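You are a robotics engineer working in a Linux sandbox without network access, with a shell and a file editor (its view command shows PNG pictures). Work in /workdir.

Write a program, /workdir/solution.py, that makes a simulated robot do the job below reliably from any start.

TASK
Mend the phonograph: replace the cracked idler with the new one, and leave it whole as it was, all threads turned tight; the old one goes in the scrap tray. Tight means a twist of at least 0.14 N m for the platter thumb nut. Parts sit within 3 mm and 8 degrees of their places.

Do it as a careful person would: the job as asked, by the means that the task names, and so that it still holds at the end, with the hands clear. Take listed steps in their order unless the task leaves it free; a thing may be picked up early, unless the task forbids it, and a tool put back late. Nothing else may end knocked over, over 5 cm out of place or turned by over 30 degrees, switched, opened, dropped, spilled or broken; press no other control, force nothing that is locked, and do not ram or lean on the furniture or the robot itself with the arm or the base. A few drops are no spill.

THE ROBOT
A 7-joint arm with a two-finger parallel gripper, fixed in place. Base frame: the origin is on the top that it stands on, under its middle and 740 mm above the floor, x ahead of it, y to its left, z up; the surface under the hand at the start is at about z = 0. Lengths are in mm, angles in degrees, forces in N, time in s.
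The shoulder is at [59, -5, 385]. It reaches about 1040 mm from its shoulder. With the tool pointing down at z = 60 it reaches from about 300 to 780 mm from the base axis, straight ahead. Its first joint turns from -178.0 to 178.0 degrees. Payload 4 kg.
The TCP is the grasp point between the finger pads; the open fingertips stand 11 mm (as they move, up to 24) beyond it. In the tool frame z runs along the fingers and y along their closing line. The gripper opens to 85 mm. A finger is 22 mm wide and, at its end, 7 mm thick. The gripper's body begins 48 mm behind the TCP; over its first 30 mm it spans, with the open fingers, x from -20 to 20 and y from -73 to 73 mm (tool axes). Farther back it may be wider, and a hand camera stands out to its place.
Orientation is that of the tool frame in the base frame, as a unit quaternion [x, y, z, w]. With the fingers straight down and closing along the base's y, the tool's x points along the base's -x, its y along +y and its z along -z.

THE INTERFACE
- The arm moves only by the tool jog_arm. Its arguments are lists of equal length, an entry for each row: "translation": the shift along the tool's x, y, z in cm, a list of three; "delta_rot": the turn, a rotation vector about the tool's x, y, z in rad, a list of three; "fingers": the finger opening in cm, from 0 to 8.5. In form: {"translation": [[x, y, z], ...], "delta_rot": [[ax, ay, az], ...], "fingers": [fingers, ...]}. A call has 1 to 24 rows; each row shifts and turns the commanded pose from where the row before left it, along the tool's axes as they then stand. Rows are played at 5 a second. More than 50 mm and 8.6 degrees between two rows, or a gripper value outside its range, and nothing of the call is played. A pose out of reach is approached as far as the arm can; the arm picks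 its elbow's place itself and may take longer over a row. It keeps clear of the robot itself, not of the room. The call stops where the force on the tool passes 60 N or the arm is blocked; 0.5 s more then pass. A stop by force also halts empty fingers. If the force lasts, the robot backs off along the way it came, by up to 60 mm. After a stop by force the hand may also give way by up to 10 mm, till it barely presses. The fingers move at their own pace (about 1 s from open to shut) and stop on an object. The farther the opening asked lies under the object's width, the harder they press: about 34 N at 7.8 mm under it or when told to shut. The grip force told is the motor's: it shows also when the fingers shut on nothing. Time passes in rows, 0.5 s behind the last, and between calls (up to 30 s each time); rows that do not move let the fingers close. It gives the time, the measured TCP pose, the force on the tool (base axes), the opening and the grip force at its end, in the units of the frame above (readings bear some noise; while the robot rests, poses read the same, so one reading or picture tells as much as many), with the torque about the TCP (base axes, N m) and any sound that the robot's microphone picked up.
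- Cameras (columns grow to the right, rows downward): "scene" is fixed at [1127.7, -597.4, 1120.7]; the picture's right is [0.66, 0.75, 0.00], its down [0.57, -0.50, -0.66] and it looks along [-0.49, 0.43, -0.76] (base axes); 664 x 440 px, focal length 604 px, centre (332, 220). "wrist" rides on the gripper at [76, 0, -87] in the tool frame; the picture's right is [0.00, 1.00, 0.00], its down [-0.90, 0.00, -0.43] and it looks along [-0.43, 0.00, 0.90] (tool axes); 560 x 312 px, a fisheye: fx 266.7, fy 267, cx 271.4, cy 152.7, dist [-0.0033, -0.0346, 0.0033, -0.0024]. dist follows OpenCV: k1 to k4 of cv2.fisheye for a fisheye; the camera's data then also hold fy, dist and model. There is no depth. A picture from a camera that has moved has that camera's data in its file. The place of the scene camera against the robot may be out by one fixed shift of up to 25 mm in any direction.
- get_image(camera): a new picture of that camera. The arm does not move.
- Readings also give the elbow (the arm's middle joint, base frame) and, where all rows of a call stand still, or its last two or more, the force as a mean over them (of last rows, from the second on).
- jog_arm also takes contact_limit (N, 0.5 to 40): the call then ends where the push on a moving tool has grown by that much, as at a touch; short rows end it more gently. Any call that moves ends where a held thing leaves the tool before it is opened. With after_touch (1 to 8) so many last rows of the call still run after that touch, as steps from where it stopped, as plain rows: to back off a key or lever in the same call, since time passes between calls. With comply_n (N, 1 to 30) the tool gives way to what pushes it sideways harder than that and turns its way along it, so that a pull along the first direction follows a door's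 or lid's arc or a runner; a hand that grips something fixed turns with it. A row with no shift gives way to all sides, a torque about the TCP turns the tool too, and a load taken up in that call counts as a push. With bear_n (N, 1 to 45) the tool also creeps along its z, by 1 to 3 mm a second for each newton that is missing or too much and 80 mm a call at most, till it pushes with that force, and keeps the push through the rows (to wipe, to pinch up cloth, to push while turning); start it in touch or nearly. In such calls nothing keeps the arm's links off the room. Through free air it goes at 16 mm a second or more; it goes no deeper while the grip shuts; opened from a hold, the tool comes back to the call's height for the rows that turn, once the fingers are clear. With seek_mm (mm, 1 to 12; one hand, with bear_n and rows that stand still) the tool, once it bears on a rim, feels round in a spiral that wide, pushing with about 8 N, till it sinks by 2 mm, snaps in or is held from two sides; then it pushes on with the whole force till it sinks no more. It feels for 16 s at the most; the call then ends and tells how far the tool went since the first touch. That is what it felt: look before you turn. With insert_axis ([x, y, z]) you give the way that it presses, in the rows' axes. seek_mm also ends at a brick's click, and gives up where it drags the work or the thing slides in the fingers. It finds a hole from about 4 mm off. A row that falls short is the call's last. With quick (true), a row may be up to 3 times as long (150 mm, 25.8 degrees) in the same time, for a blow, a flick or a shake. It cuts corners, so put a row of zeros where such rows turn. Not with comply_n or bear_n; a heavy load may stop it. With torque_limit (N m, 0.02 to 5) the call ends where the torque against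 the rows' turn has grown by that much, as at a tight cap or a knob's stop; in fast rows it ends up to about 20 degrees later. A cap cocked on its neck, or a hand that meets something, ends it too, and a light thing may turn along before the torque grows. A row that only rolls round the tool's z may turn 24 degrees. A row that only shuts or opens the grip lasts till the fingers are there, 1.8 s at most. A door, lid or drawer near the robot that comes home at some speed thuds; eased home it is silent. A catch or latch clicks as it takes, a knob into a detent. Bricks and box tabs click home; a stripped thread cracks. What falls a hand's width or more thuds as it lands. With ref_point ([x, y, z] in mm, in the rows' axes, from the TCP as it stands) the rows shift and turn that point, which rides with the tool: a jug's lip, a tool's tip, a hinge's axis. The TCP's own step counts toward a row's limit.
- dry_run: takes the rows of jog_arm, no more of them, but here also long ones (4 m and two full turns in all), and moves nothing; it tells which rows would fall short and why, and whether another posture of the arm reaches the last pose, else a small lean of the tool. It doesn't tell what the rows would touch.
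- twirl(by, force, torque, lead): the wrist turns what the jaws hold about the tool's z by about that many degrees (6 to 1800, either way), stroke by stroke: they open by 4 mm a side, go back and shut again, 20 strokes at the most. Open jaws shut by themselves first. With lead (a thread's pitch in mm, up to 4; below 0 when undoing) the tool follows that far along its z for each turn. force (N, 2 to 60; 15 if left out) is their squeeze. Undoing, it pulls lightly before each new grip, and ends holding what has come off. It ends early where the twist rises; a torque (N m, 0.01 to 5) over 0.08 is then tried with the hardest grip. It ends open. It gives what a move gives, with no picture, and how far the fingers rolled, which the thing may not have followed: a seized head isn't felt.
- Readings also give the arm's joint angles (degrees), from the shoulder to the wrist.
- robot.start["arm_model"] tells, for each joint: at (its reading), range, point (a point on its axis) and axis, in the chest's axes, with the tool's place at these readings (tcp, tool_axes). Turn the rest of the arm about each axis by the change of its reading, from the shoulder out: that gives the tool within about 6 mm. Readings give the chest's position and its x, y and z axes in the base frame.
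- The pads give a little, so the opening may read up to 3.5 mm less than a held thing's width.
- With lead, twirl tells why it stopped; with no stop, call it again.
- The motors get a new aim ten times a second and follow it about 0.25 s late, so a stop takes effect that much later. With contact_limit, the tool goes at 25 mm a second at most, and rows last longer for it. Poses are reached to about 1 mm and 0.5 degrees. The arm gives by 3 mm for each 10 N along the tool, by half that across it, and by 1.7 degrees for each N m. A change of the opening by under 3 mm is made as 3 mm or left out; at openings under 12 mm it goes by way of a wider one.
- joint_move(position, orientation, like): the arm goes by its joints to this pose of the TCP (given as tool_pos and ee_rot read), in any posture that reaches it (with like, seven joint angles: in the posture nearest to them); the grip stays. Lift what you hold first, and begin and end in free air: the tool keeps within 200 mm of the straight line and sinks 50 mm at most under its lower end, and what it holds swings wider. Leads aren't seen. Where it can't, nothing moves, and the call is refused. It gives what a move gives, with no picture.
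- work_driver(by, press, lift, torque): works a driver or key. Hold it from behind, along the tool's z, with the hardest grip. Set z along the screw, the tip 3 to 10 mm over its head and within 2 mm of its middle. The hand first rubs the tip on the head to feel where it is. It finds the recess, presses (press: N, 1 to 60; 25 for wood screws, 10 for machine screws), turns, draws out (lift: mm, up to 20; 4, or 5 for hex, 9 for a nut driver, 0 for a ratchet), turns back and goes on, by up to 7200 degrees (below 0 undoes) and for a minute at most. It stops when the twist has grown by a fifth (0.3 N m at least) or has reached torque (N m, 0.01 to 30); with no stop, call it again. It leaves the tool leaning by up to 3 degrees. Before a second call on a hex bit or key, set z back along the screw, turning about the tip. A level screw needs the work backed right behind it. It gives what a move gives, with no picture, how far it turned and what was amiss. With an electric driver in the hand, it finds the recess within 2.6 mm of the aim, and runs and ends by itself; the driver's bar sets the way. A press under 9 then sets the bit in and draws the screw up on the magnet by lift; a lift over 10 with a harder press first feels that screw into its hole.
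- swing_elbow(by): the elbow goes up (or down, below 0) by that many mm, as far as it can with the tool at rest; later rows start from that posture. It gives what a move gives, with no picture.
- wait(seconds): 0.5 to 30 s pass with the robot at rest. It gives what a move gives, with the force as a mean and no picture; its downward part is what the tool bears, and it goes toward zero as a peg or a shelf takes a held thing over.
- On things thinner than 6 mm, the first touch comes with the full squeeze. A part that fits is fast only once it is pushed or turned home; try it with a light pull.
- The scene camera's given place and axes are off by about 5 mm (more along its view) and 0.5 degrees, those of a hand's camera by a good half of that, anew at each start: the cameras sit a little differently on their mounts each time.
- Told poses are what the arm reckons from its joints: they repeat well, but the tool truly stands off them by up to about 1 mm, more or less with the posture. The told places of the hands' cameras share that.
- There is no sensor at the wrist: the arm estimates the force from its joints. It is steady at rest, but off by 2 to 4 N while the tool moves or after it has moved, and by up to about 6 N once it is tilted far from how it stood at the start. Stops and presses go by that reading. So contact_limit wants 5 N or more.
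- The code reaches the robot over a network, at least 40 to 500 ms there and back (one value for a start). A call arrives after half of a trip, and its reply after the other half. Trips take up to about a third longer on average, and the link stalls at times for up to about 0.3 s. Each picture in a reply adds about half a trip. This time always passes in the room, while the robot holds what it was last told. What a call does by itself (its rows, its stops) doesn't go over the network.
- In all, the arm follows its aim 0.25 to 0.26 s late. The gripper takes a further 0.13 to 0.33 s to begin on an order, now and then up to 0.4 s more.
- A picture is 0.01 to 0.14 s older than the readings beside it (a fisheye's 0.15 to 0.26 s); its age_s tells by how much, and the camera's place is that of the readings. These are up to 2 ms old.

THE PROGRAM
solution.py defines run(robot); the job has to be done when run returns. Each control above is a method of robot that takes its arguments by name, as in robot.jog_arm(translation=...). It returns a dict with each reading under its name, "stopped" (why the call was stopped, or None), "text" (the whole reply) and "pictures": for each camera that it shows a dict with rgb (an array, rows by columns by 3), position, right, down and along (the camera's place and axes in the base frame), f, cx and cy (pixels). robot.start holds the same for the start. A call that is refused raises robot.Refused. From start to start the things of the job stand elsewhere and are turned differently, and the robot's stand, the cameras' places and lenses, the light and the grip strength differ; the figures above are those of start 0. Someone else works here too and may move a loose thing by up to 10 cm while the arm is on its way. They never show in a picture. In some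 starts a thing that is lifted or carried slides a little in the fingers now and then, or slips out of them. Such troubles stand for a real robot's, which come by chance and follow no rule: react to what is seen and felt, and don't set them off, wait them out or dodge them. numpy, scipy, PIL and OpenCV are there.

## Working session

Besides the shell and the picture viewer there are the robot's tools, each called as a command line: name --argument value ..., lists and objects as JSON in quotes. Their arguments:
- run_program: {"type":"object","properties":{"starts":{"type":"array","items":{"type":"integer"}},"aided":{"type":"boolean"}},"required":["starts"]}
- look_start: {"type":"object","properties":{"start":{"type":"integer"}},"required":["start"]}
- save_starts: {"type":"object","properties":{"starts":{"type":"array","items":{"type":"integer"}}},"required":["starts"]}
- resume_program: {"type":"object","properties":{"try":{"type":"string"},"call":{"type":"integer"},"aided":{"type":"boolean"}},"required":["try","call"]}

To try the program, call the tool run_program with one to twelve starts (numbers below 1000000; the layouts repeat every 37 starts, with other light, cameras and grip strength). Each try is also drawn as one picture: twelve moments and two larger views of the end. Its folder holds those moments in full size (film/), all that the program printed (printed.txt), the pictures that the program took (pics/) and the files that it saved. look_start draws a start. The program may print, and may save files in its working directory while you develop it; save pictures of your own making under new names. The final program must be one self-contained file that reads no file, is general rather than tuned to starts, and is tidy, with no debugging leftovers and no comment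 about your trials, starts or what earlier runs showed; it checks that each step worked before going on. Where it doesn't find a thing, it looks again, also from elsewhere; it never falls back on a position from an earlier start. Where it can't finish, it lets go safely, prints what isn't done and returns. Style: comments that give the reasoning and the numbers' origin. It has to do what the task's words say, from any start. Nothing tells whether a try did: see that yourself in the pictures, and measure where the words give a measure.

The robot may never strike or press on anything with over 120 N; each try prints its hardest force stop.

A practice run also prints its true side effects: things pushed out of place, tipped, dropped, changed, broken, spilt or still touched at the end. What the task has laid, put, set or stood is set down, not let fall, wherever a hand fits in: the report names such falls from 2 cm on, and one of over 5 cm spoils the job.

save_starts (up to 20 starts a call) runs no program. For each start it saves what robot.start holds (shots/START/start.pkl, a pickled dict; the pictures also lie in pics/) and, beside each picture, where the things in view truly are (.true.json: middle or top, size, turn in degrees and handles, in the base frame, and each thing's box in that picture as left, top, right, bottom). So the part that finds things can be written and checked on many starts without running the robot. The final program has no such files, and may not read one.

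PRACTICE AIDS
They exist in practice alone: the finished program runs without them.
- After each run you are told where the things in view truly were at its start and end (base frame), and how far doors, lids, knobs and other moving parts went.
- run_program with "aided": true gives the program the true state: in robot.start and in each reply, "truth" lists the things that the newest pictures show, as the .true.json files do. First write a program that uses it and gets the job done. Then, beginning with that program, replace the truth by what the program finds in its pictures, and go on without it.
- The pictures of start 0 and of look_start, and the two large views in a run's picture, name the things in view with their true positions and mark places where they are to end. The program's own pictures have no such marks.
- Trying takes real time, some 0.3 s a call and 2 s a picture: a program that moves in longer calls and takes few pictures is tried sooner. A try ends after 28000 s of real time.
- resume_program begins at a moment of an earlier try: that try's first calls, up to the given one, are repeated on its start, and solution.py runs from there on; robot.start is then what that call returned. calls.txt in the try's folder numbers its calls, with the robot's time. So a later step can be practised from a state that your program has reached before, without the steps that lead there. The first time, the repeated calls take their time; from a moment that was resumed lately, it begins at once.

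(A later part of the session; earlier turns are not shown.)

```bash
cd /workdir && sed -n 480,860p src/e_job.py
```

```text
        came = played and arm.pos[2] - z > by / 2 and rest - arm.force[2] < 12
        if not came and not self.empty():
            arm.follow(at(arm.pos, z), step=3, contact_limit=8)
        self.check_hold()
        return came

    def lift_clear(self):
        """Straight up till the held part is 12 mm over whatever stands beneath it.  One
        that does not come is let go: carried off, it would drag the deck along."""
        room, part, foot = self.room, self.hold.part, self.held_foot()
        beneath = room.sample(room.highest(room.heights(part), part.radius + 5), foot)
        if not self.lift(max(beneath + 12 - foot[2], 10), step=5):
            self.let_go(foot[2])
            raise Trouble(f"the {part.name} does not come free")

    def carry(self, foot, heading):
        self.travel(self.hold.tcp(foot, heading), heading, self.hold.pitch)
        self.check_hold()

    def lower(self, z, limit=6):
        """Let the held part down till it touches or its foot is at z; returns its height.
        The force reading is off by up to 4 N on the move, so 6 N is the lightest touch."""
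        arm = self.arm
        arm.follow(arm.aim + [0, 0, z - self.held_foot()[2]], step=2.5, contact_limit=limit)
        log("lower", self.hold.part.name, self.held_foot(), arm.force, arm.width, arm.reply["stopped"])  # DEV
        self.check_hold()
        return self.held_foot()[2]

    def let_go(self, z, spare=16):
        """Leave the held part where it is, resting at height z.  The fingers open only
        `spare` wider than it, so as to meet nothing beside it."""
        part = self.hold.part
        self.places[part] = at(self.held_foot(), z)
        self.hold = None
        self.spread(part.width + spare)
        self.rise(HOVER)

    def park(self, *pitches):
        """Set the held part on the table, where it can be taken at these pitches too."""
        part, pitch = self.hold.part, self.hold.pitch
        near, shunned, before = self.held_foot(), [], 0
        for _ in range(3):
            foot = self.parking(part, near, (pitch, *pitches), shunned)
            self.carry(foot + [0, 0, 25], self.stance(part, foot, pitch)[0])
            touch = self.lower(-5)
            # The part may have sunk in the fingers.  The lowest loose thing is 11 mm high:
            # a touch from there up means one is in the way, unless it comes twice alike.
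            if touch < 10.5 or abs(touch - before) < 3:
                return self.let_go(0)
            before = touch
            shunned.append(foot)
            self.rise(25)
        raise Trouble(f"no free place takes the {part.name}")

    def pick(self, part, pitch=None):
        """Pick a part off the table; with `pitch`, so that it is upright at that pitch."""
        try:
            stance = self.locate(part, pitch)
        except OutOfReach:
            if pitch is None:
                raise
            # Too far out for that pitch: take it as the arm can, and set it nearer.
            self.pick(part)
            self.park(pitch)
            stance = self.locate(part, pitch)
        self.close_on(part, *stance)
        self.rise(25, step=10)
        self.check_hold()

    # ---- fallen parts

    def ease_to(self, tcp):
        """Go to a place that is known to some 3 mm only; at a touch, draw back a little."""
        arm = self.arm
        way = tcp - arm.aim
        if not arm.follow(tcp, step=3, contact_limit=6):
            arm.move(arm.aim - 2.5 * way / np.linalg.norm(way))

    def salvage(self, part, foot, axis):
        """Take a part from where it has fallen and set it on the table.  Beside a wall the
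        fingers do well to lean; the platter's place, though, was chosen for one pitch."""
        arm = self.arm
        self.lose(part)
        loss = self.losses.setdefault(part, Loss(foot))
        planned = self.stances[PLATTER][1] if part is PLATTER and len(loss.stances) < 2 else None
        try:
            heading, pitch = self.stance(part, foot, planned, axis=axis, lean_cost=12,
                                         shunned=loss.stances)
        except OutOfReach:
            heading, pitch = self.stance(part, foot, axis=axis, shunned=loss.stances)
        loss.stances.append((heading, pitch))
        hold, lean = Hold.plan(part, pitch), pitch + tilt(axis, heading)
        frame = tool_frame(heading, lean)
        tcp = foot - frame @ hold.offset
        self.spread(part.width + 16)
        self.travel(tcp - HOVER * frame[:, 2], heading, lean)
        self.look()  # DEV
        self.ease_to(tcp)
        arm.set_fingers(0)
        log("salvage", part.name, foot, axis, heading - arm.outward(foot), pitch, lean, "short", (tcp - arm.pos) @ frame[:, 2], arm.width)  # DEV
        arm.resync()
        self.hold = hold
        if self.empty():
            self.hold = None
            if np.linalg.norm(tcp - arm.pos) < 5:
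                loss.vacant.append(foot)
            raise Trouble(f"the fingers missed the fallen {part.name}")
        self.lift_clear()
        arm.move(arm.aim, heading, pitch)
        self.stow()

    def stow(self):
        """Set down a part that is held anyhow; one that is to be fitted, right way up."""
        arm, part = self.arm, self.hold.part
        if part not in SWINGS:
            return self.park()
        foot, heading, gap = self.turning_place(part, self.held_foot())
        # A part that lay on its side is now held by its ends or across them.  Either way
        # it is put down with its axis along the heading.
        across = heading - 90 * np.sign(wrap(heading - arm.outward(foot)))
        self.carry(foot + 25 * UP, across if arm.width < part.width - 3 else heading)
        self.lower(-5)
        self.let_go(0)
        self.lose(part)
        for _ in range(6):
            self.untwist()
            self.travel(at(foot, 130), arm.outward(foot))
            views = self.look_round(arm.aim, (-110, 0, 110))
            score, seen, _ = self.find(views, part, foot, 60)
            self.losses[part].place = foot = seen if score >= 1 else foot
            # Closing across the heading, the fingers measure its height if it lies.
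            width = self.gauge(part, foot, across)
            lying = width < part.width - 3
            if not lying and not upside_down(views, part, foot):
                break
            if width < 6 or gap < -5:
                raise Trouble(f"the {part.name} cannot be tipped over where it is")
            self.tip_over(part, foot, heading, lying)
        else:
            raise Trouble(f"the {part.name} does not come to stand upright")
        self.places[part] = foot
        if self.seated(PLATTER) and np.linalg.norm(foot - self.kept_free) < PLATTER.radius + 45:
            self.pick(part)
            self.park()

    def gauge(self, part, foot, heading):
        """Close the fingers on a part for a moment; returns its width between them."""
        arm, tcp = self.arm, Hold.plan(part, 0).tcp(foot, heading)
        self.spread(part.width + 16)
        self.travel(tcp + 45 * UP, heading)
        self.ease_to(tcp)
        arm.set_fingers(0)
        width = arm.width
        log("probe", foot, arm.width)  # DEV
        self.spread(part.width + 12)
        self.rise(HOVER)
        return width

    def tip_over(self, part, foot, heading, lying):
        """Turn a part by a quarter: the fingers' lower corners take it and swing it past
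        its point of balance, and it falls the rest."""
        arm, (take, leave) = self.arm, SWINGS[part]
        before, after = tool_frame(heading, take), tool_frame(heading, leave)
        tip = tip_reach(part.width)
        middle = foot + (part.radius if lying else part.height / 2) * UP
        # At both ends of the swing the lower corners are 1.5 mm over the table.
        start = foot + 1.5 * UP - before @ [-HALF_FINGER, 0, tip]
        end = at(foot - after @ before.T @ (middle - start), 1.5 - after[2] @ [HALF_FINGER, 0, tip])
        arm.move(start + 60 * UP, heading, take)
        arm.move(start + 5 * UP)
        self.ease_to(start)
        arm.set_fingers(0)
        log("tip over", arm.pos - start, arm.width, arm.reply["joint angles"])  # DEV
        self.hold = Hold(part, take, before.T @ (foot - start))
        self.check_hold()
        self.rise(part.radius)
        arm.move(end + part.radius * UP, heading, leave)
        self.ease_to(end)
        log("tipped", arm.pos - end, arm.width, arm.reply["joint angles"])  # DEV
        self.hold = None
        self.spread(part.width + 12)
        self.rise(HOVER)


# -------------------------------------------------------------------- the job

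STROKE = 280.0  # degrees of the nut for each grip; the last joint has 350
THREAD = 6.0    # the nut runs six turns of 1 mm from where its thread catches
TIGHT = 0.14    # N m, from the task


class Job(Handler):
    """The steps of the repair."""

    def survey(self):
        self.room = None
        self.map_table(self.find_deck())
        self.stances[NUT] = self.arm.outward(self.spindle), 0
        self.plan_platter()

    def find_deck(self):
        """Find the phonograph and calibrate the hand camera on it.  The scene camera only
        gives the first hint: it may be 25 mm out.  Returns the pictures from high up."""
        arm = self.arm
        hint = self.best([self.scene], DECK)
        point = self.station(arm.pos if hint is None else hint)
        arm.move(at(arm.pos, max(arm.pos[2], point[2])))
        arm.unfold(point)
        for _ in range(4):
            views = self.look_round(point)
            deck = self.best(views, DECK, at(point, 0), 200)
            if deck is not None:
                break
            # It is not under the hand: go over where it shows, or else look from higher up.
            hint = self.best(views, DECK)
            point = point + 50 * UP if hint is None else self.station(hint)
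        else:
            raise Trouble("the phonograph is not to be seen")
        self.stations = [point]
        mat = mat_colour(views, deck)
        self.gains, self.mat_light = self.gains * (mat.mean() - 5) / (mat - 5), lightness(mat)
        self.mount, deck, _ = calibrate(views, deck)
        close = (self.look_round(at(deck, 230), (-120, 0, 120))
                 + self.look_round(at(deck, 170), (-90, 0, 90)))
        self.mount, self.spindle, share = calibrate(views + close, deck)
        log("calibrated", self.mount[:3], np.degrees(self.mount[3:]), self.spindle, share, self.gains)  # DEV
        if share < 0.7:
            raise Trouble("the platter's outline does not fit")
        for view in views:
            view.gains = self.gains
        for thing in (DECK, PLATTER, NUT):
            self.places[thing] = self.seat(thing)
        return views

    def map_table(self, views):
        """The table runs on beyond what these views show: look again from its other end,
        and while the tray or the new idler is missing, from where the hand has not been."""
        arm, room = self.arm, Room(views, self.places, self.scene)
        reach = room.distance(arm.shoulder)
        low, high = (650, 900) if room.sample(reach, self.spindle) < 500 else (200, 450)
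        other_end = (room.fixed == 0) & (reach > low) & (reach < high)
        point = self.station(room.points[other_end].mean(0))
        arm.move(at(arm.aim, 310))
        for retries in (2, 1, 0):
            self.stations.append(point)
            views = views + self.look_round(point)
            # The tray is sought without a map, on which it would stand as an obstacle.
            self.room = None
            for thing in (TRAY, NEW_IDLER):
                foot = self.best(views, thing)
                if foot is not None:
                    self.places[thing] = foot
                self.room = room = Room(views, self.places, self.scene)
            if not retries or TRAY in self.places and NEW_IDLER in self.places:
                break
            apart = np.min([room.distance(station) for station in self.stations], axis=0)
            # Well ahead of the shoulder only, since the robot's mast stands behind it.
            ahead = room.points[..., 0] > 200
            usable = ahead & (room.leeway > 85) & (reach > 340) & (reach < 600)
            point = self.station(room.points[usable][apart[usable].argmax()])
            self.travel(point, arm.outward(point))
        dump_room(self)  # DEV

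    def plan_platter(self):
        """The platter is hardest to find room for; held at a pitch it goes farther out."""
        for pitch in (0, 4, 8, 12, 16):
            try:
                self.kept_free = self.parking(PLATTER, self.seat(PLATTER), [pitch])
                self.stances[PLATTER] = self.stance(PLATTER, self.seat(PLATTER), pitch)
                return
            except Trouble:
                continue
        raise Trouble("there is no room for the platter")

    # ---- parts on their pins

    def sight_pin(self, part, thing):
        """Hover over a part's seat and measure a thing on its pin.  Returns how far that
        is from where it was thought to be, or None if it cannot be made out."""
        near = self.seat(thing)
        for _ in range(3):
            view = self.hover(part, at(near, SEAT[part]), *self.stances[part])
            foot, sure = self.measure(view, thing, near)
            if sure:
                return (foot - self.seat(thing))[:2]
            near = near if foot is None else foot
        return None

    def shift_pin(self, part, shift):
        """Measurements agree within 2 mm.  A shift of over 4 means that the deck has been
        pushed, with both its pins."""
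        both = np.linalg.norm(shift) > 4 and self.stud is not None
        if both or part in ON_STUD:
            self.stud = self.stud + shift
        if both or part not in ON_STUD:
            self.spindle = self.spindle + shift

    def sight_seat(self, part):
        """Measure a part's pin anew by the wheel that is on it; returns the change in mm."""
        idler = OLD_IDLER if self.seated(OLD_IDLER) else NEW_IDLER
        shift = self.sight_pin(part, idler if part in ON_STUD else DECK)
        if shift is None:
            raise Trouble(f"the seat of the {part.name} cannot be made out")
        self.shift_pin(part, shift)
        return np.linalg.norm(shift)

    def check_deck(self):
        """A part that falls on the deck, or is fetched from it, may push it.  The collar of
        the bare spindle tells of that; a shift under 2 mm is within its measuring error."""
        shift = self.sight_pin(PLATTER, COLLAR) if self.troubled else None
        if shift is not None and np.linalg.norm(shift) > 2:
            self.shift_pin(COLLAR, shift)

    def press(self, done):
        """Push down till `done` or 48 N; a push fit takes 45 at most.  The arm bends aside
        under such a load, by 0.15 mm for each newton; up to 3 mm of that are taken out step
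        by step.  Far out it is soft, and may need 30 mm of lead."""
        arm = self.arm
        rest, aside = arm.force, np.zeros(2)
        for _ in range(30):
            load = arm.force - rest
            if done() or load[2] > 48:
                break
            shift = np.clip(aside + 0.15 * load[:2], -3, 3) - aside
            aside += shift
            arm.follow(arm.aim + at(shift, -1.5))
            log("strain", arm.pos, arm.force, arm.width)  # DEV
        return done()

    def tug_cap(self, heading, pitch):
        """A steady pull of 20 N tips the deck up; against a tug of one row its inertia
        holds it down.  If the cap stays on, the pins are measured again later."""
        self.close_on(CAP, heading, pitch)
        for tug in (20, 30, 40):
            if self.lift(tug, step=tug + 1):
                return
            self.troubled = True
        self.let_go(SEAT[CAP])
        raise Trouble("the cap does not come off")

    def pull_off_cap(self):
        """Far out the shoulder has little strength to spare.  At 730 mm it lifts 10 N with
        the hand upright, 17 with the hand pitched so that the wrist comes in to 555 mm, and
        over 20 with the elbow let down sideways to its own height as well."""
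        arm, seat = self.arm, self.seat(CAP)
        beyond = np.linalg.norm((seat - arm.shoulder)[:2]) - 555
        if beyond < 0:
            return self.tug_cap(*self.stances[CAP])
        # At over 35 degrees the wrist would stand straight.
        stance = self.stance(CAP, seat, min(np.degrees(np.arcsin(beyond / arm.hand_length)), 35))
        self.hover(CAP, seat, *stance)
        drop = arm.reply["elbow"][2] - arm.shoulder[2] - 50
        arm.swing_elbow(-drop)
        try:
            self.tug_cap(*stance)
        finally:
            arm.swing_elbow(drop)

    def feel_top(self, xy, z, heading, pitch):
        """Touch a top expected at z with the shut fingertips; returns its height."""
        arm = self.arm
        self.spread(0)
        tips = tip_reach(0) * tool_frame(heading, pitch)[:, 2]
        arm.move(at(xy, z + 12) - tips, heading, pitch, rest=1)
        arm.follow(arm.aim - [0, 0, 17], step=2, contact_limit=6)
        log("top", arm.pos + tips, arm.force, arm.reply["stopped"])  # DEV
        return (arm.pos + tips)[2]

    def take_off(self, part):
        """Take a part off its pin."""
        self.sight_seat(part)
        self.places[part] = self.seat(part)
        if part is NUT:
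            self.unscrew()
        elif part is CAP:
            self.pull_off_cap()
        else:
            self.close_on(part, *self.stances[part])
        self.lift_clear()

    def put_on(self, part, rest, play, roll=0):
```

```bash
cd /workdir && sed -n 860,1160p src/e_job.py
```

```text
    def put_on(self, part, rest, play, roll=0):
        """Fetch a part and slide it over its pin till its foot is `rest` over the seat,
        or within `play` of that."""
        arm = self.arm
        if self.seated(part):
            self.clear_away(part)
        if part in (NEW_IDLER, PLATTER):
            self.check_deck()
        heading, pitch = self.stances[part]
        heading += roll
        self.pick(part, pitch)
        seat = self.seat(part)
        self.carry(seat + [0, 0, ON_TOP[part] + 14], heading)
        if not self.holds(part):
            raise Trouble(f"the {part.name} has turned in the fingers")
        # The bare steel cap does not stand out against the idler; its snap tells later.
        if part is not CAP:
            self.check_slide()
        mark("fit " + part.name, self)  # DEV
        arm.move(self.hold.tcp(seat + [0, 0, ON_TOP[part] + 5], heading), rest=1)
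        goal = seat[2] + rest
        for attempt in range(3):
            if attempt:
                # It rests on the pin's tip or on a shoulder: feel round for the way down.
                down = (-arm.frame[2]).tolist()
                arm.follow(arm.aim, rest=2, bear_n=8, seek_mm=5, insert_axis=down)
            if self.lower(goal - 3, 8) < goal + play:
                return
        raise Trouble(f"the {part.name} does not go on")

    # ---- the thumb nut

    def stroke(self, turn, height):
        """Take the nut afresh at that height over its seat and turn it by that many
        degrees, anticlockwise if positive."""
        arm = self.arm
        self.spread(NUT.width + 10)
        arm.roll_to(-turn / 2)
        heading = arm.outward(self.spindle) - turn / 2
        arm.move(Hold.plan(NUT, 0).tcp(self.seat(NUT) + [0, 0, height], heading), heading)
        arm.set_fingers(0)
        if not self.holds(NUT):
            raise Trouble("the fingers missed the thumb nut")
        arm.roll_to(turn / 2)
        log("stroke", arm.pos, arm.force, arm.twist, arm.width, arm.reply["grip_force"], arm.reply["time_s"])  # DEV

    def comes_away(self):
        """Try the nut with a light pull.  The arm's own give is under 3 mm at that."""
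        arm = self.arm
        low, before = arm.aim, arm.pos[2]
        arm.follow(low + [0, 0, 12], step=1.5, contact_limit=7)
        if arm.pos[2] - before > 7:
            return True
        arm.move(low)
        return False

    def unscrew(self):
        """Eight strokes take the nut off; the rest allow for grips that slip."""
        self.reach_down(NUT, *self.stances[NUT])
        for count in range(1, 15):
            self.stroke(STROKE, min(count * STROKE / 360, THREAD))
            if self.comes_away():
                self.hold = Hold.plan(NUT, 0)
                return
        raise Trouble("the thumb nut does not come off")

    def twist_held(self):
        """The twist that the nut stands while the fingers slip round it.  The reading
        ripples by 0.15 N m every 23 degrees of roll, so it is averaged over two ripples
        and set against the same rolls with open fingers."""
        arm, means = self.arm, []
        for opening in (NUT.width + 10, 0):
            self.spread(NUT.width + 10)
            arm.roll_to(28)
            self.spread(opening)
            readings = []
            for roll in np.linspace(23, -19.2, 12):
                arm.roll_to(roll)
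                readings.append(arm.twist)
            means.append(np.mean(readings))
            log("twists", np.array(readings))  # DEV
        log("twist held", means[1] - means[0])  # DEV
        return means[1] - means[0]

    # ---- the steps; each may be begun again after a trouble

    def clear_away(self, part):
        """Take a part off, park it, and see that it stands there."""
        if self.seated(part):
            self.take_off(part)
            self.park()
        self.locate(part)

    def find_stud(self):
        """The cracked idler sits on its stud somewhere under the platter's place."""
        point = at(self.spindle, 200)
        self.travel(point, self.arm.outward(point))
        views = self.look_round(point, (-45, 45))
        foot = self.best(views, OLD_IDLER, at(self.spindle, SEAT[OLD_IDLER]), PLATTER.radius)
        if foot is None:
            raise Trouble("the cracked idler is not to be seen")
        self.stud = fit_rims(views[-1], OLD_IDLER.rims, foot)[0][:2]
        self.places[OLD_IDLER], self.places[CAP] = self.seat(OLD_IDLER), self.seat(CAP)
        # The fingers close across the line to the spindle, clear of it and of the motor's shaft.
        inward = bearing(self.spindle - self.stud) + 10
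        stance = self.stance(OLD_IDLER, foot, headings=(inward, inward + 180))
        self.stances.update(dict.fromkeys(ON_STUD, stance))
        log("stud", self.stud, stance)  # DEV

    def scrap_old_idler(self):
        for thing in (TRAY, OLD_IDLER):
            if thing not in self.places:
                self.search(thing)
        if self.in_tray(self.places[OLD_IDLER]):
            return
        if self.seated(OLD_IDLER):
            self.take_off(OLD_IDLER)
        else:
            self.pick(OLD_IDLER)
        heading = self.approach_tray()
        self.carry(at(self.places[TRAY], TRAY.height + 10), heading)
        # The table lies 4 mm under the tray's floor, and its rim 18 mm over it.
        if not -2.5 < self.lower(-2) - TRAY_FLOOR < 12:
            raise Trouble("the cracked idler does not meet the tray's floor")
        self.let_go(0, spare=9)
        self.rise(50, rest=2)
        view = self.sight_tray()
        foot = self.best([view], OLD_IDLER, at(self.places[TRAY], TRAY_FLOOR), 60)
        if foot is None or not self.in_tray(foot):
            self.lose(OLD_IDLER)
            raise Trouble("the cracked idler is not in the tray")
        self.places[OLD_IDLER] = at(foot, 0)

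    def approach_tray(self):
        """Bring the held idler near the tray and sight that anew; returns the heading."""
        for _ in range(3):
            tray = self.places[TRAY]
            heading, pitch = self.stance(OLD_IDLER, at(tray, TRAY_FLOOR))
            # A lean of 16 degrees leaves the idler's middle 6 mm to settle.
            if abs(pitch - self.hold.pitch) > 16:
                self.park(pitch)
                self.pick(OLD_IDLER, pitch)
            self.hold.pitch = pitch
            # From a little way back the held idler does not hide the tray.
            self.carry(at(tray[:2] - 35 * unit(heading), 50), heading)
            self.sight_tray()
            if np.linalg.norm(self.places[TRAY] - tray) < 20:
                break
        return heading

    def sight_tray(self):
        view = self.look()
        foot = self.best([view], TRAY, self.places[TRAY], 130)
        if foot is None:
            self.lose(TRAY)
            raise Trouble("the scrap tray has gone from its place")
        self.places[TRAY] = foot
        return view

    def fit_new_idler(self):
        # Off centre it hangs 11 mm high, far more than it can have slid unseen.
        self.put_on(NEW_IDLER, rest=0, play=5)
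        self.let_go(SEAT[NEW_IDLER])
        # Seen at a slant, an idler that sits high seems shifted by half its height.
        if self.sight_seat(NEW_IDLER) > 4:
            raise Trouble("the new idler is not down on its stud")

    def fit_cap(self):
        arm = self.arm
        snaps = arm.snaps
        self.put_on(CAP, rest=1.5, play=3)
        self.let_go(SEAT[CAP])
        # The fingertips press it home: the pads alone hold only some 20 N along them.
        top = SEAT[CAP] + CAP.height
        self.feel_top(self.stud, top, *self.stances[CAP])
        over = arm.aim + [0, 0, 6]
        snapped = self.press(lambda: arm.snaps > snaps)
        arm.move(over)
        home = self.feel_top(self.stud, top, *self.stances[CAP])
        self.rise(HOVER)
        self.look()  # DEV
        if not snapped or abs(home - top) > 3:
            self.lose(CAP)
            raise Trouble("the cap does not snap home")

    def fit_platter(self):
        # Off centre it jams 14 mm high or more.
        self.put_on(PLATTER, rest=0, play=7)
        self.let_go(SEAT[PLATTER])
        self.sight_seat(NUT)

    def start_nut(self):
        """Set the nut on the spindle and give it its first stroke in the same grip."""
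        arm = self.arm
        self.put_on(NUT, rest=THREAD + 0.5, play=2.5, roll=STROKE / 2 - 5)
        self.rise(-1)
        arm.roll_to(-STROKE / 2)
        if self.comes_away():
            raise Trouble("the thumb nut's thread does not catch")
        self.places[NUT], self.hold = self.seat(NUT), None
        self.spread(NUT.width + 10)

    def tighten_nut(self):
        """Run the nut down till the fingers slip on it, at about 0.25 N m.  Its top has to
        be down by then, or the twist was that of a crossed thread."""
        arm = self.arm
        height = THREAD - STROKE / 360
        for _ in range(12):
            height -= STROKE / 360
            self.stroke(-STROKE, max(height, 0))
            if height < 0 and self.twist_held() > TIGHT:
                break
        else:
            raise Trouble("the thumb nut does not get tight")
        self.spread(NUT.width + 10)
        self.rise(25)
        top = SEAT[NUT] + NUT.height
        felt = self.feel_top(self.spindle, top, split_frame(arm.frame)[0], 0)
        self.rise(HOVER)
        if felt > top + 2:
            raise Trouble("the thumb nut is tight before it is down")

    # ---- troubles

    def free_hand(self):
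        """After a trouble: set down what is still held, or note where it was lost."""
        arm, hold = self.arm, self.hold
        arm.resync()
        if hold and not self.empty():
            self.lift_clear()
            return self.stow()
        if hold:
            self.places[hold.part], self.hold = self.held_foot(), None
            self.lose(hold.part)
        self.spread(min(arm.width + 16, OPEN))
        arm.follow(arm.aim + np.clip(200 - arm.aim[2], 0, HOVER) * UP)

    def perform(self, step):
        """Try a step till it works.  A refused call or a fit that breaks down on an odd
        picture is met like any other trouble, so that no part is left in the hand."""
        for attempt in range(8):
            try:
                if attempt:
                    self.free_hand()
                step()
                return True
            except Exception as trouble:
                print("Trouble:", trouble)
                self.troubled = True
                log("TROUBLE", trouble if isinstance(trouble, Trouble) else traceback.format_exc()); mark("trouble", self); self.look()  # DEV
        return False

    def withdraw(self):
        """Leave the hand empty, open and well over everything.  A part that cannot be
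        parked is let down where it is."""
        for attempt in range(3):
            try:
                if self.hold and not self.empty():
                    if attempt:
                        self.let_go(self.lower(-5))
                    else:
                        self.free_hand()
                self.spread(min(self.arm.width + 16, OPEN))
                self.rise(np.clip(250 - self.arm.aim[2], 0, 120))
                return self.spread(OPEN)
            except Exception as trouble:
                print("Trouble:", trouble)


def run(robot):
    job = Job(robot)
    steps = [("look over the table", job.survey),
             ("take off the thumb nut", lambda: job.clear_away(NUT)),
             ("take off the platter", lambda: job.clear_away(PLATTER)),
             ("find the cracked idler", job.find_stud),
             ("take off the cap", lambda: job.clear_away(CAP)),
             ("scrap the cracked idler", job.scrap_old_idler),
             ("fit the new idler", job.fit_new_idler),
             ("fit the cap", job.fit_cap),
             ("fit the platter", job.fit_platter),
             ("start the thumb nut", job.start_nut),
             ("tighten the thumb nut", job.tighten_nut)]
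    while steps:
        mark(steps[0][0], job)  # DEV
        if not job.perform(steps[0][1]):
            break
        steps.pop(0)
    job.withdraw()
    job.look()  # DEV
    if steps:
        print("Not done:", ", ".join(name for name, _ in steps))
    else:
        print("The phonograph is mended.")
```

```bash
cd /workdir && cat src/c_view.py; cat src/z_dev.py
```

```text
# ------------------------------------------------------------------ pictures

class View:
    """A picture and its camera.  `mount` corrects the told pose by a shift (mm) and a
    turn (rad) in the camera's own axes, `gains` take out the colour cast, and `hand`
    (TCP, tool frame, opening) tells what the fingers hide."""

    def __init__(self, picture, mount=np.zeros(6), gains=np.ones(3), hand=None):
        self.lens, self.gains, self.hand = picture, gains, hand
        self.told_position = np.array(picture["position"], float)
        self.told_axes = np.array([picture[k] for k in ("right", "down", "along")], float)
        self.rgb = np.asarray(picture["rgb"], np.float32)
        self.set_mount(mount)

    def set_mount(self, mount):
        self.position = self.told_position + mount[:3] @ self.told_axes
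        self.axes = Rot.from_rotvec(mount[3:]).as_matrix() @ self.told_axes

    def behind_fingers(self, points):
        """Whether a line of sight meets the palm, a finger (11 mm either side of the
        tool's middle) or the links that slope back from it.  The margins are 3 mm."""
        tcp, frame, opening = self.hand
        eye, rays = (self.position - tcp) @ frame, (points - self.position) @ frame
        hidden = np.zeros(points.shape[:-1], bool)
        for x in (11, 4, -4, -11):
            share = (x - eye[0]) / np.minimum(rays[..., 0], -1e-6)
            aside = np.abs(eye[1] + share * rays[..., 1]) - opening / 2
            z = eye[2] + share * rays[..., 2]
            finger = (aside > -3) & (z < tip_reach(opening) + 3 - 1.2 * np.maximum(aside - 12, 0))
            hidden |= (share < 1) & (finger | (z < -35))
        return hidden

    def colours(self, points):
        """RGB at a 2-D array of base-frame points; NaN where they are out of sight."""
        lens = self.lens
        q = (points - self.position) @ self.axes.T
        off_axis = np.hypot(q[..., 0], q[..., 1]) + 1e-9
        angle = np.arctan2(off_axis, q[..., 2])
        if "dist" in lens:
            scale = angle * np.polyval([*lens["dist"][::-1], 1], angle ** 2) / off_axis
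        else:
            scale = 1 / np.maximum(q[..., 2], 1e-6)
        # The told centre counts from a pixel's corner, the array from its middle.
        u = lens["f"] * scale * q[..., 0] + lens["cx"] - 0.5
        v = lens.get("fy", lens["f"]) * scale * q[..., 1] + lens["cy"] - 0.5
        rows, columns = self.rgb.shape[:2]
        # The fisheye's image circle ends 63 degrees off its axis.
        seen = (angle < np.radians(61)) & (u > 1) & (u < columns - 2) & (v > 1) & (v < rows - 2)
        if self.hand:
            seen &= ~self.behind_fingers(points)
        rgb = cv2.remap(self.rgb, u.astype(np.float32), v.astype(np.float32), cv2.INTER_CUBIC)
        # Glare has lost the colour cast, so the gains fade out there.  A few grey levels
        # are added so that grain in the dark does not pass for colour.
        gains = 1 + (self.gains - 1) * (1 - glare(rgb)[..., None])
        return np.where(seen[..., None], np.maximum(rgb, 0) * gains + 5, np.nan)


# Colours are told by logarithms of ratios, which do not change with the light's strength.

def lightness(rgb):
    return np.log(rgb.mean(-1))


def darkness(rgb):
    return -lightness(rgb)


def warmth(rgb):
    """With the platter's mat taken as grey: table -0.3 to -0.5, steel and the black
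    hand -0.15 to 0, the deck's plate 0.1, brass and the tray over 0.5."""
    return np.log(rgb[..., 0] / rgb[..., 2])


def redness(rgb):
    return np.log(rgb[..., 0] / rgb[..., 1])


def yellowness(rgb):
    """Over 0.3 for the tray, also where it glares; under 0.15 for wood and the plate."""
    return np.log(rgb[..., 1] ** 2 / (rgb[..., 0] * rgb[..., 2]))


def goldness(rgb):
    return warmth(rgb) + yellowness(rgb)


def blueness(rgb):
    """The blue light alone: in it steel outshines the cream plate even where both glare."""
    return np.log(rgb[..., 2])


def glare(rgb):
    return ramp(np.minimum(rgb[..., 0], rgb[..., 1]), 225, 250)


def ramp(values, low, high):
    return np.clip((values - low) / (high - low), 0, 1)


def grid(centre, half, step, z):
    """Points of a level square round `centre`; the first index runs along x."""
    ticks = np.arange(-half, half + step / 2, step)
    x, y = np.meshgrid(centre[0] + ticks, centre[1] + ticks, indexing="ij")
    return np.stack([x, y, np.full_like(x, z, float)], -1)


def ring_mean(values, inner, outer, step):
    """The mean over a ring round each cell; NaN where under 60 % of it is in view."""
    reach = np.arange(-int(outer / step), int(outer / step) + 1) * step
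    radius = np.hypot(*np.meshgrid(reach, reach))
    ring = ((radius >= inner) & (radius <= outer)).astype(np.float32)
    total, share = (cv2.filter2D(v.astype(np.float32), -1, ring / ring.sum(),
                                 borderType=cv2.BORDER_CONSTANT)
                    for v in (np.nan_to_num(values), np.isfinite(values)))
    return np.where(share > 0.6, total / np.maximum(share, 0.6), np.nan)


def overlay(views, feature, points, hides=lambda eye, points: False):
    """A feature's mean over the views that show a point, two at least.  What lies at the
    points' height stays sharp in it, and all else is blurred."""
    values = np.array([np.where(hides(view.position, points), np.nan, feature(view.colours(points)))
                       for view in views])
    count = np.isfinite(values).sum(0)
    return np.where(count > 1, np.nansum(values, 0) / np.maximum(count, 1), np.nan)


@dataclass(frozen=True)
class Mark:
    """What shows a small part on any ground: at `height` over its foot, `feature` falls
    from radius `inner` to `outer` all round.  `contrast` lies between the least fall on
    the part and the greatest on other things; `plain` asks for an even top as well."""
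    feature: object
    height: float
    inner: float
    outer: float
    contrast: float
    plain: float = 0.0

    def scores(self, views, feet, step, hides):
        """Over 1 where the part stands.  Two of 16 directions may be hidden."""
        mean = overlay(views, self.feature, feet + self.height * UP, hides)
        mean = cv2.GaussianBlur(mean, (3, 3), 0.6)
        inside, outside = (
            np.array([ndimage.shift(mean, radius / step * unit(angle), order=1, cval=np.nan)
                      for angle in np.arange(0, 360, 22.5)])
            for radius in (self.inner, self.outer))
        fall = np.sort(np.nan_to_num(inside - outside), axis=0)[2]
        return np.nan_to_num(fall / (self.contrast + self.plain * inside.std(0)))


@dataclass(frozen=True)
class Rim:
    """A level circle on a part, across which `feature` falls going outward.  It shows
    between the angles `arc`, counted either way from the side that faces the camera."""
    radius: float
    height: float
    feature: object
    arc: tuple = (0, 180)

    def edges(self, view, foot, window, axis=UP):
        """Outward normals, and how far along each the steepest fall lies (NaN: none)."""
        angles = np.arange(-178, 180, 4)
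        angles = angles[(abs(angles) >= self.arc[0]) & (abs(angles) <= self.arc[1])]
        normals = unit(angles + bearing(view.position - foot)).T
        normals = Rot.align_vectors([axis], [UP])[0].apply(np.c_[normals, np.zeros(len(angles))])
        offsets, step = np.linspace(-window, window, 41, retstep=True)
        points = foot + self.height * axis + normals[:, None] * (self.radius + offsets)[:, None]
        profile = self.feature(view.colours(points))
        seen = np.isfinite(profile).all(1)
        if not seen.any():
            return normals[seen], np.zeros(0)
        fall = -ndimage.gaussian_filter1d(profile[seen], max(1, 0.5 / step), order=1,
                                          mode="nearest")
        # A parabola through three samples places the peak; under 0.03 per mm it is grain.
        peak = fall.argmax(1)
        inner = np.clip(peak, 1, 39)
        before, top, after = (fall[np.arange(len(fall)), inner + k] for k in (-1, 0, 1))
        found = offsets[inner] + step * (before - after) / (2 * (before - 2 * top + after) - 1e-9)
        return normals[seen], np.where((peak == inner) & (top > 0.03 * step), found, np.nan)


def fit_rims(view, rims, foot):
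    """The place of a part, refined on its rims, and the share of them that it explains
    to within 0.5 mm, which is about a pixel from the hover."""
    foot = np.array(foot, float)
    for window in (max(4.0, rims[0].radius / 7), 3.0, 2.0):
        normals, offsets = map(np.concatenate, zip(*(r.edges(view, foot, window) for r in rims)))
        found = np.isfinite(offsets)
        if found.sum() < 20:
            return foot, 0.0
        # Blur moves an edge the same way all round, so a common growth is fitted too.
        model = np.c_[normals[found, :2], np.ones(found.sum())]
        fit = optimize.least_squares(lambda x: np.r_[model @ x - offsets[found], x[2]],
                                     np.zeros(3), loss="cauchy", f_scale=window / 8)
        foot[:2] += fit.x[:2]
    return foot, np.sum(np.abs(fit.fun[:-1]) < 0.5) / len(offsets)


def fit_circle(eyes, rays, radius, middle, axis, scale):
    """The circle of that radius which these lines of sight graze: its middle, its axis,
    and the spokes from the middle to where the lines meet its plane."""
    def spokes(x):
        normal = np.r_[x[3:], 1]
        return eyes + rays * ((x[:3] - eyes) @ normal / (rays @ normal))[:, None] - x[:3]

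    x = optimize.least_squares(lambda x: np.r_[np.linalg.norm(spokes(x), axis=1) - radius, x[3:]],
                               np.r_[middle, axis[:2] / axis[2]], loss="cauchy", f_scale=scale,
                               x_scale=[1, 1, 1, 0.02, 0.02]).x
    return x[:3], np.r_[x[3:], 1] / np.linalg.norm(np.r_[x[3:], 1]), spokes(x)


import pickle, time, traceback, warnings
warnings.simplefilter("ignore")
SCENE = [None]; CALLS = [0]; TRUTH = [None]; JOB = [None]; HOOK = [None]
class Spy:
    def __init__(self, robot): self.r = robot; self.start = robot.start; self.Refused = robot.Refused
    def __getattr__(self, name):
        def call(**kw):
            return HOOK[0](real, name, kw) if HOOK[0] else real(**kw)
        def real(**kw):
            CALLS[0] += 1
            reply = getattr(self.r, name)(**kw)
            t = reply.get("text", "")
            if "tool_pos" in reply:
                with open("trace.txt", "a") as o: o.write(f"{CALLS[0]} {name} t={reply['time_s']} p={reply['tool_pos']} j={reply['joint angles']} e={reply['elbow']} f={reply['wrist_force']} m={reply['moment']} w={reply['grip_width']} g={reply['grip_force']} {reply['stopped'] or ''}\n")
            if "heard" in t: log("HEARD", name, t[t.index("heard"):][:40].replace("\n", " "))
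            if reply.get("stopped") and "contact_limit" not in kw and name != "twirl": log("STOPPED", name, reply["stopped"])
            TRUTH[:] = [reply.get("truth")]
            if CALLS[0] > 1100: raise RuntimeError("too many calls")
            if name == "get_image" and "truth" in reply:
                log("   truth", [(x["name"].split()[-2:], x.get("centre", x.get("top")), x.get("tilt")) for x in reply["truth"] if "deck" not in x["name"] and "leaflet" not in x["name"]])
            return reply
        return call
def log(*a):
    f = lambda x: str(np.round(np.asarray(x, float), 2).tolist()) if isinstance(x, (np.ndarray, float, np.floating)) else str(x)
    with open("log.txt", "a") as o: o.write(f"{CALLS[0]:3d} " + " ".join(map(f, a)) + "\n")
def mark(name, job):
    JOB[:] = [job]
    log("==", name, "t=", job.arm.reply["time_s"])
    d = {k: v for k, v in job.__dict__.items() if k not in ("robot", "arm", "room", "places", "hold", "stances", "losses", "scene")}
    d["scene_eye"] = job.scene.position; d["lost"] = {t.name: p.place for t, p in job.losses.items()}
    d["stances"] = {t.name: p for t, p in job.stances.items()}; d["leeway"] = job.room and job.room.leeway.astype(np.int16); d["yaw"] = job.room and job.room.yaw
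    d["places"] = {t.name: p for t, p in job.places.items()}
    d["hold"] = job.hold and (job.hold.part.name, job.hold.pitch, job.hold.offset, job.hold.seen)
    d["fixed"] = job.room and job.room.fixed.astype(np.int16); d["top"] = job.room and job.room.top
    d["arm"] = {k: v for k, v in job.arm.__dict__.items() if k not in ("robot", "reply")}
    d["arm"]["reply"] = {k: v for k, v in job.arm.reply.items() if k != "pictures"}
    import zlib
    open(f"state_{CALLS[0]}.bin", "wb").write(zlib.compress(pickle.dumps(d)))
def restore(robot, blob, calls):
    import zlib, base64
    d = pickle.loads(zlib.decompress(base64.b64decode(blob))); CALLS[0] = calls
    T = {t.name: t for t in globals().values() if isinstance(t, Thing)}
    job = Job.__new__(Job); job.troubled = False; job.__dict__.update(d); job.robot = robot
    job.arm = Arm.__new__(Arm); job.arm.__dict__.update(d["arm"]); job.arm.robot = robot; job.arm.snaps = 0
    job.places = {T[n]: p for n, p in d["places"].items()}
    job.scene = type('S', (), dict(position=d.get('scene_eye', SCENE[0])))
    job.losses = {T[n]: Loss(p) for n, p in d.get('lost', {}).items()}; JOB[:] = [job]
    job.stances = {T[n]: p for n, p in d["stances"].items()}
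    job.hold = d["hold"] and Hold(T[d["hold"][0]], *d["hold"][1:])
    job.room = Room.__new__(Room); job.room.places = job.places; job.room.fixed = d["fixed"].astype(float); job.room.top = d.get("top", job.room.fixed < 100)
    job.room.leeway = d["leeway"].astype(float); job.room.yaw = d["yaw"]
    job.room.points = grid((400, 0), 900, Room.STEP, 0)
    r = job.room; r.open_air = ~np.any([r.sample(r.leeway > 20, r.points + s * (job.scene.position - r.points)) for s in np.linspace(0, 1, 50)], axis=0) & (r.leeway == 0)
    r.top &= r.distance(np.zeros(2)) > 250
    job.room.deck = np.where((job.room.fixed > 30) & (job.room.fixed < 200), job.room.fixed, 0)
    return job
def keep(job, view):
    open(f"view_{CALLS[0]}.bin", "wb").write(pickle.dumps(dict(pic={k: (cv2.imencode(".png", np.asarray(v, np.uint8))[1].tobytes() if k == "rgb" else v) for k, v in view.lens.items()}, mount=job.mount, gains=job.gains, hand=view.hand, truth=TRUTH[0], hold=job.hold and (job.hold.part.name, job.hold.pitch, job.hold.offset), places={t.name: p for t, p in job.places.items()})))
def dump_room(job):
    H = job.room.heights(); cv2.imwrite("room.png", cv2.applyColorMap((np.sqrt(H / 300) * 255).astype(np.uint8), cv2.COLORMAP_JET)[::-1, ::-1])
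_run = run
def run(robot):
    try: _run(Spy(robot))
    except Exception: log(traceback.format_exc()); print("EXC", traceback.format_exc()[-300:])
```

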